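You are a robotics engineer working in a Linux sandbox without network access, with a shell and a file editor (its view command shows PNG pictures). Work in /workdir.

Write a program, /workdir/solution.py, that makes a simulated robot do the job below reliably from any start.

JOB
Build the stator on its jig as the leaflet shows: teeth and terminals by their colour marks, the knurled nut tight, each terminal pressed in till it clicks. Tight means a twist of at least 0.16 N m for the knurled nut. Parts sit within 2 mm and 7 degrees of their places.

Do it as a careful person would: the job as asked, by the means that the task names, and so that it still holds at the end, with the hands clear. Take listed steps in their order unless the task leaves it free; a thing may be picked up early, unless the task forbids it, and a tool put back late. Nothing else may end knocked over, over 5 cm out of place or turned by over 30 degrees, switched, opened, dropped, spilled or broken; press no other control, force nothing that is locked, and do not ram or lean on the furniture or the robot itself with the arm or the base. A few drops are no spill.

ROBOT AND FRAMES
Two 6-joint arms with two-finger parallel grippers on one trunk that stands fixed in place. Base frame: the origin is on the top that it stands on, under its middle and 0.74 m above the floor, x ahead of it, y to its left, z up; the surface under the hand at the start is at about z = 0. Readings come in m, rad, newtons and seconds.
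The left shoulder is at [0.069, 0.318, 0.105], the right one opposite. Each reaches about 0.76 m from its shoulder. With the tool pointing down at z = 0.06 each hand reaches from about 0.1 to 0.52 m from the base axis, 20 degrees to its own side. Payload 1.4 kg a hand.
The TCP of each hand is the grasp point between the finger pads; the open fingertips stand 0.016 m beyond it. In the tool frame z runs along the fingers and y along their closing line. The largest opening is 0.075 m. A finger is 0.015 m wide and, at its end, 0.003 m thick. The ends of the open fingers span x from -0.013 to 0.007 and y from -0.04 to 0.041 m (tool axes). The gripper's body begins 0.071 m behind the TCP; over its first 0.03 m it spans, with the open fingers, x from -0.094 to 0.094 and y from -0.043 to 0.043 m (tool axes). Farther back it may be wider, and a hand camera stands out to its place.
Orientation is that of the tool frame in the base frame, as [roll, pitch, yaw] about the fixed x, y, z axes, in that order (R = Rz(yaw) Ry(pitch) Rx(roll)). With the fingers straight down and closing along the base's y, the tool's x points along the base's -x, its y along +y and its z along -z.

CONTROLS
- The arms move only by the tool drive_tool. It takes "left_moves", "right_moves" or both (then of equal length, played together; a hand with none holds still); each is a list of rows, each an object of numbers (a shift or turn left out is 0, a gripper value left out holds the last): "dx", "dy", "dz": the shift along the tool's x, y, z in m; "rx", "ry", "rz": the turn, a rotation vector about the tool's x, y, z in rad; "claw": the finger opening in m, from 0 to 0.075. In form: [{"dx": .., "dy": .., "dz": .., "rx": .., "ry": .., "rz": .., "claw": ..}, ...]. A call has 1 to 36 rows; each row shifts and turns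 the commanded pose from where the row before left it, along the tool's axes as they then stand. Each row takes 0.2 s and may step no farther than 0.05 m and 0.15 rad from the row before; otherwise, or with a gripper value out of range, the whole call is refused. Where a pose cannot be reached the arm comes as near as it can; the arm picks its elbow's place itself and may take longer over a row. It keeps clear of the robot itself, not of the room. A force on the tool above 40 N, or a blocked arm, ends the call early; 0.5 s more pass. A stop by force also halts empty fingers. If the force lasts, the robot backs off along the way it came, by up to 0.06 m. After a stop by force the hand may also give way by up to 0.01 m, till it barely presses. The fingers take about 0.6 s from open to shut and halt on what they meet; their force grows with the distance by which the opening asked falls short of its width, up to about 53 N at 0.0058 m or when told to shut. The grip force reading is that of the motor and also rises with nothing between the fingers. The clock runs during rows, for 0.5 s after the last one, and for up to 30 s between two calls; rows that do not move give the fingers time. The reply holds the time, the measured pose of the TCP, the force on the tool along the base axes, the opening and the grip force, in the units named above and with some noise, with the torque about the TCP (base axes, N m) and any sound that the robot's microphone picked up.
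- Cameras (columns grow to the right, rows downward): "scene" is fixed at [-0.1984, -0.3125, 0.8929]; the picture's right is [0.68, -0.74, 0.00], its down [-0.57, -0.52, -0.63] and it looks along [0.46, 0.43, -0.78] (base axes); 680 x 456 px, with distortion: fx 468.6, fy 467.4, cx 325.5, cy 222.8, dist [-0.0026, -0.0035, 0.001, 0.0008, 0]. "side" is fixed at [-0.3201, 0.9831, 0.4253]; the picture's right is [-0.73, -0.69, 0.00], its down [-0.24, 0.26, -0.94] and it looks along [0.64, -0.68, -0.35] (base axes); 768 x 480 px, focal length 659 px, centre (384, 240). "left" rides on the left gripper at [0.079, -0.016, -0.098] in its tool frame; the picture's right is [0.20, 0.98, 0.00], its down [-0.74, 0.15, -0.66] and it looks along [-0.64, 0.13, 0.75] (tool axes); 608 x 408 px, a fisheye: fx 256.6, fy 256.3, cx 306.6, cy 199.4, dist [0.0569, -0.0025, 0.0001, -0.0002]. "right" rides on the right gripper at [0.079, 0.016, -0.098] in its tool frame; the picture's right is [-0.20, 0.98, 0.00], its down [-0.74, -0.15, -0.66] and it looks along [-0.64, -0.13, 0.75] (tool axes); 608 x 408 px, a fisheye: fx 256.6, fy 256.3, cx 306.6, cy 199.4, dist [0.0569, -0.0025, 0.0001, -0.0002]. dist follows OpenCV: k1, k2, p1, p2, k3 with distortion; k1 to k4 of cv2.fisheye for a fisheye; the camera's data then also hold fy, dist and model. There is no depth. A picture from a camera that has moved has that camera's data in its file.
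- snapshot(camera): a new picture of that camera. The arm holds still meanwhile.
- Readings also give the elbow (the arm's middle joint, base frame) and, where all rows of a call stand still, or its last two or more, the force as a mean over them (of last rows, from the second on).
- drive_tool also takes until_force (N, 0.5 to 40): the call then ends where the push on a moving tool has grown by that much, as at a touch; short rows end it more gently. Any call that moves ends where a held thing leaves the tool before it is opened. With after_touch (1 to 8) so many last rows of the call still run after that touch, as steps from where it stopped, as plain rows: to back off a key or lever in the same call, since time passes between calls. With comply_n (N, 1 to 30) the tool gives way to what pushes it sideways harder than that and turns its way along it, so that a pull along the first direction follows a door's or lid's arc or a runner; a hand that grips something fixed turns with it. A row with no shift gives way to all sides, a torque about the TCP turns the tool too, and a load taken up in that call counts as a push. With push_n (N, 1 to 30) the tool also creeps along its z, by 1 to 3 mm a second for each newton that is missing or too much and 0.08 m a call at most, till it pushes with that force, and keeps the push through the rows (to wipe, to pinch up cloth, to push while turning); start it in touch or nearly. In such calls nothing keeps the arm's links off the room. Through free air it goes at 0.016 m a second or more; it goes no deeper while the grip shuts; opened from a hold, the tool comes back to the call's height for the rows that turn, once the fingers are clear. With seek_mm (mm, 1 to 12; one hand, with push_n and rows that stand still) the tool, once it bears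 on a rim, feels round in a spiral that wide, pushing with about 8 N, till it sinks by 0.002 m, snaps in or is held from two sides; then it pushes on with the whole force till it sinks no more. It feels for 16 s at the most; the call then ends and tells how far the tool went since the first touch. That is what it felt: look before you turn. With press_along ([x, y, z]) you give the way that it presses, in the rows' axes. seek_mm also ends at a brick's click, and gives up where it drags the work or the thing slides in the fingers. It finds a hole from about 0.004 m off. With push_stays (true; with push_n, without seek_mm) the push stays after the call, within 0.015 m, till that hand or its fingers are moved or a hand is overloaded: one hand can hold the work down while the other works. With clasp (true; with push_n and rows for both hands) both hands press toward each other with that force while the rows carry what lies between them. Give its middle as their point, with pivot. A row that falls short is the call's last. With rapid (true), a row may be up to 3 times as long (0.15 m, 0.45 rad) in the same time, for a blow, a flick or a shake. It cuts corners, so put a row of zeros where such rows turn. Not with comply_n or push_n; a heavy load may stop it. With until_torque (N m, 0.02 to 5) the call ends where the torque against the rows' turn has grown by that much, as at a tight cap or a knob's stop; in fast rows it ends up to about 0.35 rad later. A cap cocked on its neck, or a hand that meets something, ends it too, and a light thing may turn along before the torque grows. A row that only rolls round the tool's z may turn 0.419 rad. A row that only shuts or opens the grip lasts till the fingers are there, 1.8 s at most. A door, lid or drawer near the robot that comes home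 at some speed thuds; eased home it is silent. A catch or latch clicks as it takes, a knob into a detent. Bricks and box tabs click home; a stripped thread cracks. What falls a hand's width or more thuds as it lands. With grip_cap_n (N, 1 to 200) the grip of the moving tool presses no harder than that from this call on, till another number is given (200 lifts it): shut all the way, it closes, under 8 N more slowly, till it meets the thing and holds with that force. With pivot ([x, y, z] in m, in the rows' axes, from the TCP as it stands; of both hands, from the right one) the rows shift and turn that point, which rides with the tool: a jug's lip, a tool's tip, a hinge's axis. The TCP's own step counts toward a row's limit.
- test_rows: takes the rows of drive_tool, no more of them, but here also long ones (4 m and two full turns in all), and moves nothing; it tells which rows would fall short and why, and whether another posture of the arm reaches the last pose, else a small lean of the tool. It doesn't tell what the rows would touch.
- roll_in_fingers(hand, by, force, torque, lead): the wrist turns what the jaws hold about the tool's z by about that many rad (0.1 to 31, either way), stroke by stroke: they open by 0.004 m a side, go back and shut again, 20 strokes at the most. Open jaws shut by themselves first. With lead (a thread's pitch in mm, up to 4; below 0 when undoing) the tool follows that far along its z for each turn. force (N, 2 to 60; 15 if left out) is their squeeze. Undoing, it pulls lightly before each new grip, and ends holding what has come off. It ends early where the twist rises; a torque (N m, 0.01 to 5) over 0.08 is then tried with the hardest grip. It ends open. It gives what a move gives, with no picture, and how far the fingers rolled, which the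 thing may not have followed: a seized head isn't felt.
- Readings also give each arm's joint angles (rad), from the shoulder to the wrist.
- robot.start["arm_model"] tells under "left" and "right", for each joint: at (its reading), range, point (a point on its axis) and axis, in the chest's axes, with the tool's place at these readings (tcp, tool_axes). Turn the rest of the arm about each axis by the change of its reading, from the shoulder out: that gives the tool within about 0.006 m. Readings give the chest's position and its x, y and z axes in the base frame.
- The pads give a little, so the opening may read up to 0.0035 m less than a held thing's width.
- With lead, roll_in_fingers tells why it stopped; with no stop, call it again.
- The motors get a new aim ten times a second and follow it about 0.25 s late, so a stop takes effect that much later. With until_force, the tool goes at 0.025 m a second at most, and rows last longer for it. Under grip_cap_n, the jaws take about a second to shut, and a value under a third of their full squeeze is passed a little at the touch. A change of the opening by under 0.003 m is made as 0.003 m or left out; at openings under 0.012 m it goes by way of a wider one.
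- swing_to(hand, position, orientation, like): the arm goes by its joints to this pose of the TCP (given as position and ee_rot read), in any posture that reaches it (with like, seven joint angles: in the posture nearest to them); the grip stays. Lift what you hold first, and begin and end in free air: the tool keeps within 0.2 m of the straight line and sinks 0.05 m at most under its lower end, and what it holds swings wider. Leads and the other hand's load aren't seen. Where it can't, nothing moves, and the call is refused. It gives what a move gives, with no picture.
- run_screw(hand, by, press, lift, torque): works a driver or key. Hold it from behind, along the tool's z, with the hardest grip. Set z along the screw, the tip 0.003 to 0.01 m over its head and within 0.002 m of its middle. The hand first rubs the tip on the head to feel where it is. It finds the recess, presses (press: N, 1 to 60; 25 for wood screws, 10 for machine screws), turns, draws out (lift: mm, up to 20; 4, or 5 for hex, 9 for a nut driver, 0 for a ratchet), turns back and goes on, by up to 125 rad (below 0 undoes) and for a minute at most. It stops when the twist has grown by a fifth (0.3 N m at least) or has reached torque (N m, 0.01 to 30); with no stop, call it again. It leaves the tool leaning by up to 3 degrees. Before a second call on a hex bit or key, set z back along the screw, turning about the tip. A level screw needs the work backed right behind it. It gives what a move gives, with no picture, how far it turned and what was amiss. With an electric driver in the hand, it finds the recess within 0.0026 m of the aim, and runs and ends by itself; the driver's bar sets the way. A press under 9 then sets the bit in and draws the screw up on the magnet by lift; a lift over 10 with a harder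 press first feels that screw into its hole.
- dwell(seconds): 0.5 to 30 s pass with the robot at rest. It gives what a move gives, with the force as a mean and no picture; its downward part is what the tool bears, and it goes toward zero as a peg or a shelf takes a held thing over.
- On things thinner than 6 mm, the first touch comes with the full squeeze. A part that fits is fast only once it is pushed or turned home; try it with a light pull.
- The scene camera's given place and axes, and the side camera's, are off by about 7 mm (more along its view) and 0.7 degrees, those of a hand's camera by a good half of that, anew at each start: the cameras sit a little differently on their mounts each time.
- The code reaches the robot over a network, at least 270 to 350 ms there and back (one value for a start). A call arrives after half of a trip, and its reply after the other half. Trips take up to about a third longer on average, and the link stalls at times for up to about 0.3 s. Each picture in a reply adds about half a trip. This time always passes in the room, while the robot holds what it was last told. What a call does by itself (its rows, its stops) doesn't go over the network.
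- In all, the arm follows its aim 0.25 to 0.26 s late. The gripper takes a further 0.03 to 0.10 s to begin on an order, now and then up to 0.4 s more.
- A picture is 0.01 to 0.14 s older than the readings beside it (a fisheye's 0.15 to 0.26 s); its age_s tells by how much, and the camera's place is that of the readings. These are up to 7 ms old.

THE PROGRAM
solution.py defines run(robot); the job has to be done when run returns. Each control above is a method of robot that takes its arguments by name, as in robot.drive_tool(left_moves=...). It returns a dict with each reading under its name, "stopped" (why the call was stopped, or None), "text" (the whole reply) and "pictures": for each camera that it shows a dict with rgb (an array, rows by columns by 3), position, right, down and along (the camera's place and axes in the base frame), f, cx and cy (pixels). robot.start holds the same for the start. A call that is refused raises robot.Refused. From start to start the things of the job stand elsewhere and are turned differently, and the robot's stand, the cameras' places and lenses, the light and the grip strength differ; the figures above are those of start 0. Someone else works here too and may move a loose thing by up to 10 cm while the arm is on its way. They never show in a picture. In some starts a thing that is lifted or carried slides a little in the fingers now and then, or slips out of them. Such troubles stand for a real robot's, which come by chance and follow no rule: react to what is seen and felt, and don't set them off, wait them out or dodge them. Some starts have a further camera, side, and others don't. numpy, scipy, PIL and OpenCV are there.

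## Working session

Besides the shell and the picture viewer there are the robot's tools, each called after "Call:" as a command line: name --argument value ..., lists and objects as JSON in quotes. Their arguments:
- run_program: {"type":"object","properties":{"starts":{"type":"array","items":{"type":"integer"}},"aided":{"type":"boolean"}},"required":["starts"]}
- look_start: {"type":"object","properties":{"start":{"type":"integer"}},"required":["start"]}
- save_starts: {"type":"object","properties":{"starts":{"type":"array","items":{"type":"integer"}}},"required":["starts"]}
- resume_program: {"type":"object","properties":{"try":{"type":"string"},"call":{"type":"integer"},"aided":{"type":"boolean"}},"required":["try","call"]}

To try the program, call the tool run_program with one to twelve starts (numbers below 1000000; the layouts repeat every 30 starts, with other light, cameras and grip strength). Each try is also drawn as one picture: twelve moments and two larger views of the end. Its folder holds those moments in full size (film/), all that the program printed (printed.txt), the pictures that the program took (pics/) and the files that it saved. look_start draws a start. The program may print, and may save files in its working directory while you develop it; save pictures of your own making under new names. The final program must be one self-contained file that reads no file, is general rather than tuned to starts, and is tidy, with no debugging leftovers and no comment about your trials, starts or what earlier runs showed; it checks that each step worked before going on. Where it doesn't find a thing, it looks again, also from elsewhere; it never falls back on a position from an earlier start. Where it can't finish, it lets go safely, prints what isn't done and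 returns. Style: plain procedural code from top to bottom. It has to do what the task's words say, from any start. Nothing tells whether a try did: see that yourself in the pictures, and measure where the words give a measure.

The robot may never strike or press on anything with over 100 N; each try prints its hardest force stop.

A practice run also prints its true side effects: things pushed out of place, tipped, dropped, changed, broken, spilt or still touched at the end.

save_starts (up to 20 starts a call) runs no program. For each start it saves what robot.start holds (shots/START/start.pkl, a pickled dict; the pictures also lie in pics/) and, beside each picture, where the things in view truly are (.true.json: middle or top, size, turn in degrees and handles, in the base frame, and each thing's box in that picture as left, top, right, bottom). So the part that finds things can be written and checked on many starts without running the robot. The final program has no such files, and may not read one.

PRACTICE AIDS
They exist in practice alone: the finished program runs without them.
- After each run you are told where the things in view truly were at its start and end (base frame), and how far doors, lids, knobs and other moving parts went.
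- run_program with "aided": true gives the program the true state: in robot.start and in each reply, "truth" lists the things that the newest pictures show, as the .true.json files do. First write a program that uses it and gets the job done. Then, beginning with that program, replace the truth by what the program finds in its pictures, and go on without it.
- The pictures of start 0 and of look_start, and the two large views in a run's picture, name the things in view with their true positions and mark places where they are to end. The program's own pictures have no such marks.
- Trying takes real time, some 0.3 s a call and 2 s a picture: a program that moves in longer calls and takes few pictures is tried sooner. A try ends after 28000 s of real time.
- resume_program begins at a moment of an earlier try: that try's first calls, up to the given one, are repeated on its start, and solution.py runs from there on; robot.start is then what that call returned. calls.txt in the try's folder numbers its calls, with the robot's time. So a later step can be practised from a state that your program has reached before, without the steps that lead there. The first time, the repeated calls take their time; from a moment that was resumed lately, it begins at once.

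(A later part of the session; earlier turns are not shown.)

```bash
cd /workdir && cat final.sh && ./final.sh && python3 dev/unused.py; wc -l solution.py; grep -n -i -E "dbg|spy|checkpoint|truth|open\(|pickle" solution.py | head -20
```

```text
#!/bin/bash
cd /workdir
python3 - <<'P'
import glob, re
text = '\n'.join(open(f).read() for f in sorted(glob.glob('src/[a-y]_*.py')))
lines = [l for l in text.split('\n') if not re.search(r'^\s*(dbg\(|checkpoint\(|SPY\.|TRACE|if .*: dbg\()|# dev$', l)]
text = re.sub(r'\n+(# -{20,} .*)\n+', r'\n\n\n\1\n\n', '\n'.join(lines))
text = re.sub(r'\n{4,}', '\n\n\n', text).strip() + '\n'
open('solution.py', 'w').write(text)
P
python3 -m py_compile solution.py && wc -l solution.py; grep -nE 'dbg|SPY|TRACE|checkpoint|truth' solution.py; true
2308 solution.py
unused globals ['run']
2308 solution.py
```

```bash
cd /workdir && sed -n 1,520p solution.py
```

```text
import cv2
import numpy as np
from scipy.linalg import block_diag
from scipy.optimize import least_squares
from scipy.spatial import ConvexHull
from scipy.spatial.transform import Rotation

inv, norm = np.linalg.inv, np.linalg.norm
MM = 0.001


# ---------------------------------------------------------------- poses (4 x 4, may be stacked)

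def turn(axis, angle):
    c, s = np.cos(angle), np.sin(angle)
    T = np.zeros(np.shape(angle) + (4, 4)) + np.eye(4)
    i, j = (axis + 1) % 3, (axis + 2) % 3
    T[..., i, i], T[..., i, j], T[..., j, i], T[..., j, j] = c, -s, s, c
    return T


def rx(angle):
    return turn(0, angle)


def ry(angle):
    return turn(1, angle)


def rz(angle):
    return turn(2, angle)


def shift(x=0.0, y=0.0, z=0.0):
    p = np.stack(np.broadcast_arrays(x, y, z), -1)
    T = np.zeros(p.shape[:-1] + (4, 4)) + np.eye(4)
    T[..., :3, 3] = p
    return T


def twist(v):
    """The pose for a shift and a rotation vector."""
    T = shift(*v[:3])
    T[..., :3, :3] = Rotation.from_rotvec(np.array(v[3:6]).T).as_matrix()
    return T


def untwist(T):
    return np.concatenate([T[..., :3, 3], Rotation.from_matrix(T[..., :3, :3]).as_rotvec()], -1)


def apply(T, points):
    return points @ np.swapaxes(T[..., :3, :3], -1, -2) + (T[..., None, :3, 3] if T.ndim > 2 else T[:3, 3])


def unit(v):
    return v / (norm(v, axis=-1, keepdims=True) + 1e-12)


def grid(*axes):
    return np.stack(np.meshgrid(*axes, indexing='ij'), -1).reshape(-1, len(axes))


def compose(A, B):
    """Every pose of A times every pose of B."""
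    return (A.reshape(-1, 1, 4, 4) @ B.reshape(1, -1, 4, 4)).reshape(-1, 4, 4)


def around(count):
    return np.arange(count) * 2 * np.pi / count


DOWN = ry(np.pi)


# ---------------------------------------------------------------- the arms

SIDE = {'left': 1.0, 'right': -1.0}
LOW = np.array([-2.583, -1.536, 0.035, -1.536, 0.035, -2.059])
HIGH = np.array([3.019, 2.059, 3.054, 1.536, 3.107, 2.059])
WRIST_TO_TCP = shift(0.044, 0, 0.1662)


def foot(hand):
    return shift(0.06, 0.3 * SIDE[hand])


def links(hand, q):
    """The frames of shoulder, elbow, wrist pitch, wrist centre and tool."""
    s, q = SIDE[hand], np.moveaxis(q, -1, 0)
    shoulder = foot(hand) @ rz(-s * q[0]) @ shift(0.02, 0, 0.105) @ ry(q[1])
    elbow = shoulder @ shift(z=0.264) @ ry(q[2] - np.pi / 2)
    pitch = elbow @ shift(0.245, 0, 0.06) @ ry(q[3] - np.pi / 2)
    wrist = pitch @ shift(z=-0.074) @ rx(s * (q[4] - np.pi / 2))
    return shoulder, elbow, pitch, wrist, wrist @ rz(s * q[5]) @ DOWN @ WRIST_TO_TCP


def forward(hand, q):
    return links(hand, q)[-1]


def inverse(hand, T):
    """The joint angles for a tool pose; NaN where it is too far."""
    s = SIDE[hand]
    wrist = inv(foot(hand) @ shift(z=0.105)) @ T @ inv(WRIST_TO_TCP)
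    x, y, z = np.moveaxis(wrist[..., :3, 3], -1, 0)
    heading = np.arctan2(y, x)
    M = rz(-heading) @ wrist @ DOWN
    pitch = np.arctan2(M[..., 0, 2], M[..., 2, 2])
    r, z = np.hypot(x, y) - 0.02 + 0.074 * np.sin(pitch), z + 0.074 * np.cos(pitch)
    a, b, d = 0.264, np.hypot(0.245, 0.06), np.hypot(r, z)
    with np.errstate(invalid='ignore'):
        q2 = np.arctan2(r, z) - np.arccos((a * a + d * d - b * b) / (2 * a * d))
        q3 = np.arccos((d * d - a * a - b * b) / (2 * a * b)) + np.arctan2(0.06, 0.245)
    q5 = np.pi / 2 - s * np.arcsin(np.clip(M[..., 1, 2], -1, 1))
    q6 = s * np.arctan2(M[..., 1, 0], M[..., 1, 1])
    return np.stack([-s * heading, q2, q3, pitch + np.pi - q2 - q3, q5, q6], -1)


def slack(q):
    """How far the nearest joint is from its limit; below 0 out of reach."""
    return np.nan_to_num(np.minimum(q - LOW, HIGH - q).min(-1), nan=-1.0)


# ---------------------------------------------------------------- shapes of the things (in mm)

RED, YELLOW, BLUE, COPPER, BRASS, GREEN, STEEL, DARK, METAL, PAPER, BACKGROUND = range(11)
COLOUR_NAMES = ('red', 'yellow', 'blue')
TINT = np.array([[170, 42, 38], [195, 155, 35], [38, 78, 165], [115, 58, 28], [135, 95, 35],
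                 [30, 100, 52], [90, 90, 90], [42, 42, 42], [125, 125, 125], [220, 220, 220], [140, 140, 140]], float)


def box(x0, x1, half_y, z0, z1):
    return grid([x0, x1], [-half_y, half_y], [z0, z1])


def lathe(profile, x=0.0, y=0.0, sides=40):
    """The corners of a round body from (radius, height) pairs."""
    return np.array([[x + r * np.cos(a), y + r * np.sin(a), z] for r, z in profile for a in around(sides) + np.pi / sides])


def rod(radius, z0, z1, x=0.0, y=0.0, sides=32):
    return lathe([(radius, z0), (radius, z1)], x, y, sides)


def ring(profile, sides):
    corners = lathe(profile, sides=sides).reshape(len(profile), sides, 3)
    return [np.r_[corners[:, i - 1], corners[:, i]] for i in range(sides)]


def shape(solids, step=1.5 * MM):
    """Convex solids (corners, material) as planes, with sample points on their edges and faces."""
    planes, edges, owner, skin = [], [], [], []
    rng = np.random.default_rng(0)
    for index, (corners, material) in enumerate(solids):
        hull = ConvexHull(np.array(corners, float) * MM)
        normals = hull.equations[:, :3]
        planes.append(np.unique(hull.equations.round(6), axis=0))
        for k, simplex in enumerate(hull.simplices):
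            for j, other in enumerate(hull.neighbors[k]):
                if other > k and normals[k] @ normals[other] < 0.99999:
                    a, b = hull.points[np.delete(simplex, j)]
                    count = max(1, int(norm(b - a) / step + 0.5))
                    edges += [(a + (b - a) * (i + 0.5) / count, (b - a) / count, normals[k], normals[other]) for i in range(count)]
                    owner += [index] * count
            a, b, c = hull.points[simplex]
            count = int(norm(np.cross(b - a, c - a)) / 2 / (2.5 * step) ** 2 + rng.random())
            skin += [(*(w @ hull.points[simplex]), *normals[k], material) for w in rng.dirichlet([1, 1, 1], count)]
    most = max(map(len, planes))
    skin = np.array(skin)
    return dict(planes=np.array([np.resize(p, (most, 4)) for p in planes]), edges=np.array(edges), owner=np.array(owner),
                material=np.array([m for _, m in solids] + [BACKGROUND]), corners=[np.array(c, float) * MM for c, _ in solids],
                skin=skin[:, :3], normals=skin[:, 3:6], paint=skin[:, 6].astype(int), patch=(2.5 * step) ** 2)


def first_hit(model, eye, rays):
    """Which solid each ray meets first (-1: none), and after how many ray lengths."""
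    planes = model['planes']
    slope = (rays @ planes[..., :3].reshape(-1, 3).T).reshape(len(rays), *planes.shape[:2])
    t = -(planes[..., 3] + planes[..., :3] @ eye) / np.where(np.abs(slope) < 1e-12, 1e-12, slope)
    enter, leave = np.where(slope < 0, t, 0).max(2), np.where(slope >= 0, t, np.inf).min(2)
    enter = np.where(enter < leave, enter, np.inf)
    return np.where(np.isfinite(enter.min(1)), enter.argmin(1), -1), enter.min(1)


SIGHT_LINES = unit(grid(*[np.arange(-2, 3)] * 3)[np.abs(grid(*[np.arange(-2, 3)] * 3)).max(1) == 2])


def part(solids, step=1.5 * MM, count=260):
    """A shape with a few points on its outside, and how much of each shows along every line of sight."""
    model = shape(solids, step)
    planes, lifted = model['planes'], model['skin'] + 0.2 * MM * model['normals']
    bare = np.nonzero((np.einsum('spk,nk->nsp', planes[..., :3], lifted) + planes[..., 3]).max(2).min(1) > 0)[0]
    bare = np.random.default_rng(0).permutation(bare)
    share = np.minimum(1, count / 3 / np.bincount(model['paint'][bare]).clip(1))[model['paint'][bare]]
    chosen = np.random.default_rng(1).random(len(bare)) < share
    bare, area = bare[chosen], model['patch'] / share[chosen]
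    dots, normals = model['skin'][bare], model['normals'][bare]
    shows = []
    for line in SIGHT_LINES:
        alike = [model['material'][first_hit(model, line, dots + 1.2 * MM * aside - line)[0]] == model['paint'][bare]
                 for aside in np.linalg.svd(line[None])[2][[1, 2, 1, 2]] * [[1], [1], [-1], [-1]]]
        shows.append(area * np.maximum(normals @ line, 0) * (first_hit(model, line, dots - line)[1] > 0.9995) * np.mean(alike, 0) ** 3)
    corners = np.concatenate(model['corners'])
    extremes = corners[np.unique((corners @ SIGHT_LINES.T).argmax(0))]
    return dict(model, dots=dots, paint=model['paint'][bare], shows=np.array(shows, np.float32), hull=extremes,
                outer=np.r_[extremes, dots[::2]], middle=(corners.min(0) + corners.max(0)) / 2)


def tooth(colour):
    """A wound tooth, its foot at the origin and its back toward x."""
    back = [(np.sqrt(51.74 ** 2 - y * y) - 39, y, z) for y in np.linspace(-12.75, 12.75, 7) for z in (8.6, 48.2)]
    coil = [(x, side * (1.7 + 4 * np.cos(a)), z + up * 4 * np.sin(a))
            for x in (-4.4, 4.45) for side in (1, -1) for z, up in ((52, 1), (5.3, -1)) for a in (0, 0.5, 1, 1.57)]
    return part([(box(-8.7, -6.4, 7.3, 8.6, 48.2), STEEL), (np.r_[back, grid([6.45], [-11.6, 11.6], [8.6, 48.2])], STEEL),
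                 (box(-6.4, -4.4, 7.1, 0, 60.5), colour), (box(4.45, 6.45, 7.2, 0, 60.5), colour),
                 (box(0.75, 4.45, 7.2, 58.7, 60.5), colour), (coil, COPPER)])


def sleeve():
    handles = [np.r_[box(58 * s, 84 * s, 7, 8, 28), box(58 * s, 84 * s, 5, 6, 30), box(58 * s, 86 * s, 5, 8, 28)] for s in (1, -1)]
    return part([(c, METAL) for c in ring([(52.7, 0), (59, 0), (59, 29), (58, 30), (52.7, 30)], 36)] + [(c, DARK) for c in handles], 3 * MM)


def mandrel():
    model = part([(lathe([(26.3, 0), (29.3, 3), (29.3, 50.5), (28.3, 51.5)]), STEEL),
                  (lathe([(11.4, 51.5), (11.4, 63.5), (10.4, 64.5)], sides=24), METAL), (rod(3.5, 64.5, 82, sides=12), METAL)], 2 * MM)
    return dict(model, middle=np.array([0, 0, 0.026]))


SOCKETS = {colour: rz(np.radians(angle)) @ shift(0.035) for colour, angle in ((RED, 180), (YELLOW, -60), (BLUE, 60))}


def board():
    sockets = [(rod(6.75, 2, 11.5, *T[:2, 3] / MM, 20), colour) for colour, T in SOCKETS.items()]
    return part([(rod(46.7, 0, 2, sides=48), GREEN), (rod(18.1, 2, 15.3), DARK)] + sockets)


def nut():
    return part([(lathe([(13.4, 4.5), (14.6, 5.7), (14.6, 19.2), (13.4, 20.4)], sides=32), BRASS), (rod(11.2, 0, 4.5), STEEL)])


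def terminal(colour):
    """A terminal, the tip of its long pin at the origin."""
    return part([(lathe([(5.85, 8), (5.85, 29), (4.85, 30)], sides=20), colour),
                 (lathe([(1.6, 0), (2.4, 0.8), (2.4, 8)], sides=12), BRASS), (rod(2.1, 30, 34.6, sides=12), BRASS)], 0.8 * MM)


# ---------------------------------------------------------------- pictures

LENS = {}
ERROR = {hand: np.zeros(17) for hand in SIDE}    # joint offsets, camera mount, shift and lean of the arm's foot
WHITE = {hand: np.ones(3, np.float32) for hand in SIDE}


def project(X):
    r = np.hypot(X[..., 0], X[..., 1]) + 1e-12
    angle = np.arctan2(r, X[..., 2])
    k, a2 = LENS['dist'], angle * angle
    scale = angle * (1 + a2 * (k[0] + a2 * (k[1] + a2 * (k[2] + a2 * k[3])))) / r
    return np.stack([LENS['f'] * X[..., 0] * scale + LENS['cx'], LENS['fy'] * X[..., 1] * scale + LENS['cy']], -1)


def unproject(uv):
    x, y = (uv[..., 0] - LENS['cx']) / LENS['f'], (uv[..., 1] - LENS['cy']) / LENS['fy']
    k, bent = LENS['dist'], np.hypot(x, y) + 1e-12
    angle = bent
    for _ in range(8):
        a2 = angle * angle
        angle = bent / (1 + a2 * (k[0] + a2 * (k[1] + a2 * (k[2] + a2 * k[3]))))
    return np.stack([x / bent * np.sin(angle), y / bent * np.sin(angle), np.cos(angle)], -1)


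def mount(hand, error=None):
    """The hand camera in the tool frame."""
    s = SIDE[hand]
    T = shift(0.0787, -0.0162 * s, -0.0979)
    axes = np.array([[0.2027 * s, 0.9792, 0], [-0.739, 0.153 * s, -0.656], [-0.6425, 0.133 * s, 0.7545]])
    T[:3, :3] = Rotation.from_matrix(axes.T).as_matrix()
    return T @ twist((ERROR[hand] if error is None else error)[6:12])


def foot_error(hand, error):
    return foot(hand) @ twist([*error[12:17], 0]) @ inv(foot(hand))


def tool_pose(hand, q, error=None):
    """Where the tool truly is at these joint readings."""
    error = ERROR[hand] if error is None else error
    return foot_error(hand, error) @ forward(hand, q + error[:6])


def joints_for(hand, T):
    """The joint readings at which the tool truly has this pose."""
    return inverse(hand, inv(foot_error(hand, ERROR[hand])) @ T) - ERROR[hand][:6]


def pixels(view, points):
    return project(apply(inv(view['camera']), points))


def sample(image, uv, how=cv2.INTER_LINEAR):
    flat = np.resize(uv.reshape(-1, 2).astype(np.float32), (uv.size // 2048 + 1, 1024, 2))
    values = cv2.remap(image, flat, None, how, borderMode=cv2.BORDER_CONSTANT)
    return values.reshape(-1, *image.shape[2:])[:uv.size // 2].reshape(uv.shape[:-1] + image.shape[2:])


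# ---------------------------------------------------------------- fitting a shape to the edges in pictures

def edge_channels():
    """For each pair of materials, the colour direction in which their border shows; zero where only brightness tells."""
    chroma = TINT - TINT.mean(1, keepdims=True)
    W = chroma[:, None] - chroma[None]
    off_copper = unit(np.cross([1, 1, 1], TINT[COPPER]))
    for a in (RED, YELLOW):
        for b in (COPPER, BRASS):
            W[a, b] = off_copper * np.sign(off_copper @ W[a, b])
            W[b, a] = -W[a, b]
    W[YELLOW, BRASS], W[BRASS, YELLOW] = TINT[YELLOW] - TINT[BRASS], TINT[BRASS] - TINT[YELLOW]
    W[DARK, METAL], W[DARK, BACKGROUND], W[METAL, DARK] = -1, -1, 1
    return unit(W)


CHANNEL = edge_channels()
PIXEL_STEP = 0.25


def outline(model, eye):
    """The visible borders of a shape: points, outward directions, lengths and the materials on both sides."""
    points, along, left, right = model['edges'].transpose(1, 0, 2)
    rays = points - eye
    rim = ((rays * left).sum(1) < 0) != ((rays * right).sum(1) < 0)
    points, along, rays = points[rim], along[rim], rays[rim]
    out = np.cross(along, unit(rays))
    length = norm(out, axis=1)
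    out = unit(out) * np.sign((out * (left + right)[rim]).sum(1))[:, None]
    nudge = out * norm(rays, axis=1)[:, None]
    inside, outside = first_hit(model, eye, rays - 0.0002 * nudge)[0], first_hit(model, eye, rays + 0.0016 * nudge)[0]
    inner, outer = model['material'][inside], model['material'][outside]
    keep = (inside == model['owner'][rim]) & (inner != outer)
    return points[keep], out[keep], length[keep], inner[keep], outer[keep]


def edge_profiles(model, pose, view, spread, pivot, others, slip=0.0):
    """Edge strength across each visible border, and how the border moves with a change of pose about the pivot."""
    to_camera = inv(view['camera']) @ pose
    points, out, length, inner, outer = outline(model, inv(to_camera)[:3, 3])
    X = apply(to_camera, points)
    uv = project(X)
    seen = sample(view['open'], uv) > 0.99
    for other, place in others:
        T = inv(place) @ view['camera']
        seen[seen] = first_hit(other, T[:3, 3], (X[seen] + 0.5 * MM * out[seen] @ to_camera[:3, :3].T) @ T[:3, :3].T)[1] > 0.995
    if seen.sum() < 8:
        return None
    X, uv, out, length = X[seen], uv[seen], out[seen] @ to_camera[:3, :3].T, length[seen]
    across = unit(project(X + 1e-4 * out) - uv)
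    pull = np.stack([((project(X + 1e-5 * e) - uv) * across).sum(1) / 1e-5 for e in np.eye(3)], 1)
    frame = inv(view['camera']) @ pivot
    pull, arm = pull @ frame[:3, :3], (X - frame[:3, 3]) @ frame[:3, :3]
    J = np.c_[pull, np.cross(arm, pull)]
    reach = np.ceil(np.clip(2.5 * norm(J * spread, axis=1).max(), 3, 40))
    offsets = np.arange(-reach - 1, reach + 1.01, PIXEL_STEP)
    colour = sample(view['image'], (uv + slip)[:, None] + offsets[:, None] * across[:, None], cv2.INTER_CUBIC)
    change, channel = colour[:, :-8] - colour[:, 8:], CHANNEL[inner[seen], outer[seen]]
    strength = np.where(channel.any(1)[:, None], np.maximum(np.einsum('nsk,nk->ns', change, channel), 0), np.abs(change.mean(2)))
    weight = np.minimum(length * LENS['f'] / norm(X, axis=1), 4.0)
    return dict(J=J, strength=strength, offsets=offsets[4:-4], weight=weight, uv=uv, across=across)


def edge_score(p, moves, blur, most):
    """The edge strength under the borders, for each of several moves of them (in pixels, across each border)."""
    every = slice(None, None, 1 + len(p['J']) // most)
    soft = cv2.GaussianBlur(np.tanh(p['strength'][every] / 25).astype(np.float32), (25, 1), blur / PIXEL_STEP)
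    index = np.clip((moves[0] @ moves[1][every].T - p['offsets'][0]) / PIXEL_STEP + 0.5, 0, soft.shape[1] - 1)
    return soft[np.arange(len(soft)), index.astype(int)] @ p['weight'][every] * every.step


def coarse_step(profiles, spread, room):
    """The change of pose that lays the borders on the strongest edges, by a narrowing random search."""
    rng = np.random.default_rng(0)
    best, size = np.zeros((1, 6)), 1.2
    for blur in (1.5, 1.0, 0.6, 0.4):
        tries = np.r_[best, best[rng.integers(len(best), size=500)] + size * rng.standard_normal((500, 6))]
        score = -0.004 * ((tries + room) ** 2).sum(1) * sum(p['weight'].sum() for p in profiles)
        score += sum(edge_score(p, (tries * spread, p['J']), blur, 500 // len(profiles)) for p in profiles)
        best, size = tries[np.argsort(-score)[:12]], size * 0.4
    return best[0] * spread


def best_slip(p):
    """The small shift in the picture that makes up for that camera's own error."""
    tries = grid(*[np.arange(-2.5, 2.6, 0.5)] * 2)
    return tries[(edge_score(p, (tries, p['across']), 0.6, 200) - 0.004 * p['weight'].sum() * (tries ** 2).sum(1)).argmax()]


def nearest_edges(p, width):
    """For each border point, the offset of the best edge near it and the trust in that edge."""
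    strength, rows = p['strength'], np.arange(len(p['J']))
    peak = (strength[:, 1:-1] >= strength[:, :-2]) & (strength[:, 1:-1] > strength[:, 2:])
    i = (strength[:, 1:-1] * peak * np.exp(-0.5 * (p['offsets'][1:-1] / width) ** 2)).argmax(1) + 1
    a, b, c = strength[rows, i - 1], strength[rows, i], strength[rows, i + 1]
    offset = p['offsets'][i] + PIXEL_STEP * np.clip(0.5 * (a - c) / np.minimum(a - 2 * b + c, -1e-6), -1, 1)
    return offset, np.clip((b * peak[rows, i - 1] - 4) / 16, 0, 1) / (1 + (offset / (0.6 * width)) ** 2)


def fit(model, pose, views, spread, pivot=None, others=(), search=2):
    """Fit a pose to the pictures. spread: how unsure it is along and about the pivot's axes.
    Gives the pose and the share of its borders that lie on an edge."""
    pivot = shift(*apply(pose, model['skin']).mean(0)) if pivot is None else pivot
    spread, total, slips = np.array(spread, float) + 1e-7, np.zeros(6), np.zeros((len(views), 2))
    stiffness = 1e9 if len(views) == 1 else 2.0
    for stage in ['search'] * search + ['slip'] * (len(views) > 1) + [1.2, 0.8]:
        place = pivot @ twist(total) @ inv(pivot) @ pose
        unsure = spread * (0.4 if total.any() else 1.0) * (stage == 'search')
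        profiles = [edge_profiles(model, place, v, unsure, pivot @ shift(*total[:3]), others, slip) for v, slip in zip(views, slips)]
        profiles, seen = [p for p in profiles if p], [i for i, p in enumerate(profiles) if p]
        if not profiles:
            return pose, 0.0
        if stage == 'search':
            total = total + coarse_step(profiles, unsure, total / spread)
        elif stage == 'slip':
            slips[seen] = [best_slip(p) for p in profiles]
        else:
            found = [nearest_edges(p, stage) for p in profiles]
            firm, now = np.r_[1 / spread ** 2, np.full(2 * len(seen), stiffness)], np.r_[total, slips[seen].ravel()]
            A = np.c_[np.concatenate([p['J'] for p in profiles]), block_diag(*[p['across'] for p in profiles])]
            offset, trust, weight = np.concatenate([(*f, p['weight']) for f, p in zip(found, profiles)], axis=1)
            step = np.zeros(len(now))
            for _ in range(3):
                w = trust * weight / (1 + ((offset - A @ step) / stage) ** 2)
                step = np.linalg.solve(A.T @ (A * w[:, None]) + np.diag(firm), A.T @ (w * offset) - firm * now)
            total, slips[seen] = (now + step)[:6], (now + step)[6:].reshape(-1, 2)
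    return pivot @ twist(total) @ inv(pivot) @ pose, trust @ weight / weight.sum()


# ---------------------------------------------------------------- the jig, and the arms' errors measured on it

JIG_TOP = 0.024
POCKET_ANGLES = np.radians(15 + 30 * np.arange(12))
MARK_COLOURS = np.array([YELLOW, BLUE, BLUE, RED, RED, YELLOW] * 2)
MARKS = 0.065 * np.c_[np.cos(POCKET_ANGLES), np.sin(POCKET_ANGLES), np.zeros(12)] + [0, 0, JIG_TOP + 0.4 * MM]
TIP = [(6.7, 0, 15.7), (6.7, 2.8, 15.7), (-4.1, 0, 15.7), (-4.1, 2.8, 15.7), (-31.4, 0, -14), (-31.4, 2.8, -14), (7, 0, -14), (7, 7.8, -14)]
ROOT = [(8, 0, -14), (8, 8, -14), (-32, 0, -14), (-32, 4, -14), (8, 0, -62), (8, 24, -48), (8, 24, -62), (-75, 0, -55), (-75, 20, -55)]


def fingers(opening, parts=(TIP, ROOT)):
    return [(np.array(part) * [1, s, 1] + [0, s * opening / MM / 2, 0], DARK) for part in parts for s in (1, -1)]


def open_pixels(hand, opening):
    """1 where the camera looks past its own gripper."""
    mask = np.zeros((408, 608), np.uint8)
    cv2.circle(mask, (round(LENS['cx']), round(LENS['cy'])), 296, 1, -1)
    mask[:2], mask[:, :2], mask[:, -2:], mask[292:] = 0, 0, 0, 0
    for corners, _ in fingers(opening):
        points = np.concatenate([corners + (np.roll(corners, k, 0) - corners) * share for k in range(1, 5) for share in (0, 0.5)])
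        cv2.fillConvexPoly(mask, cv2.convexHull(project(apply(inv(mount(hand)), points * MM)).round().astype(np.int32)), 0)
    return cv2.erode(mask, np.ones((5, 5), np.uint8)).astype(np.float32)


def in_plain_view(hand, opening, tools, points):
    """For each pose of the tool, which of the points its camera sees, well away from the fingers and the picture's edge."""
    return sample(cv2.erode(open_pixels(hand, opening), np.ones((25, 25))), project(apply(inv(tools @ mount(hand)), points))) > 0.99


def develop(view):
    """Bring a picture up to date with the calibration: true camera pose, colour balance, mask."""
    view['tool'] = tool_pose(view['hand'], view['joints'])
    view['camera'] = view['tool'] @ mount(view['hand'])
    view['image'] = view['rgb'].astype(np.float32) * WHITE[view['hand']]
    view['open'] = open_pixels(view['hand'], view['opening'])
    view['free'] = view['open']
    view.pop('likeness', None)
    return view


def make_view(hand, picture, joints, opening):
    LENS.update({key: float(picture[key]) for key in ('f', 'fy', 'cx', 'cy')}, dist=[float(k) for k in picture['dist']])
    return develop(dict(hand=hand, rgb=picture['rgb'], joints=joints, opening=opening))


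def on_plane(view, uv, z):
    eye, rays = view['camera'][:3, 3], unproject(uv) @ view['camera'][:3, :3].T
    return eye + rays * ((z - eye[2]) / np.minimum(rays[..., 2], -1e-3))[..., None]


def colour_spots(image):
    """Small round spots of red, yellow or blue: colour, column, row."""
    r, g, b = np.moveaxis(image, -1, 0) / (image.max(-1) + 15)
    spots = []
    for colour, level in enumerate((r - np.maximum(g, b) - abs(g - b), np.minimum(r, g) - b - abs(r - g) / 2, (b - r) / 2)):
        _, labels, stats, _ = cv2.connectedComponentsWithStats((level > 0.14).astype(np.uint8))
        for label, (x, y, w, h, area) in enumerate(stats):
            if 6 < area < 700 and area > 0.5 * w * h and 1 < x < 606 - w and 1 < y < 406 - h:
                rows, columns = np.mgrid[y - 2:y + h + 2, x - 2:x + w + 2]
                patch = level[rows, columns]
                weight = np.clip(1.6 * patch / np.percentile(patch[labels[rows, columns] == label], 80) - 0.3, 0, 1)
                spots.append((colour, np.average(columns, weights=weight), np.average(rows, weights=weight)))
    return np.array(spots).reshape(-1, 3)


def find_marks(view):
    """The jig's ring of colour marks in a picture: the jig's pose to the camera, which marks show, and where."""
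    spots = colour_spots(view['image'])
    points = on_plane(view, spots[:, 1:], JIG_TOP)
    pairs = (spots[:, :1] == MARK_COLOURS) & (norm(points - view['camera'][:3, 3], axis=1) < 0.7)[:, None]
    if pairs.sum() < 8:
        return None
    guesses = []
    for heading in np.radians([0, -15, 15, -30, 30]):
        middles = (points[:, None] - apply(rz(heading), MARKS))[pairs]
        votes = np.exp(-((middles[:, None] - middles) ** 2).sum(-1) / 0.009 ** 2).sum(1)
        guesses += [(v - abs(heading), shift(*m) @ rz(heading)) for v, m in zip(votes, middles)]
    for _, guess in sorted(guesses, key=lambda g: -g[0])[:12:3]:
        jig = inv(view['camera']) @ guess
        scale = LENS['f'] / norm(jig[:3, 3])
        for tolerance in (0.013 * scale, 0.007 * scale, 2.0, 0.7):
            gaps = norm(project(apply(jig, MARKS))[:, None] - spots[:, 1:], axis=2) + 1e3 * (MARK_COLOURS[:, None] != spots[:, 0])
            shown, uv = gaps.min(1) < tolerance, spots[gaps.argmin(1), 1:]
```

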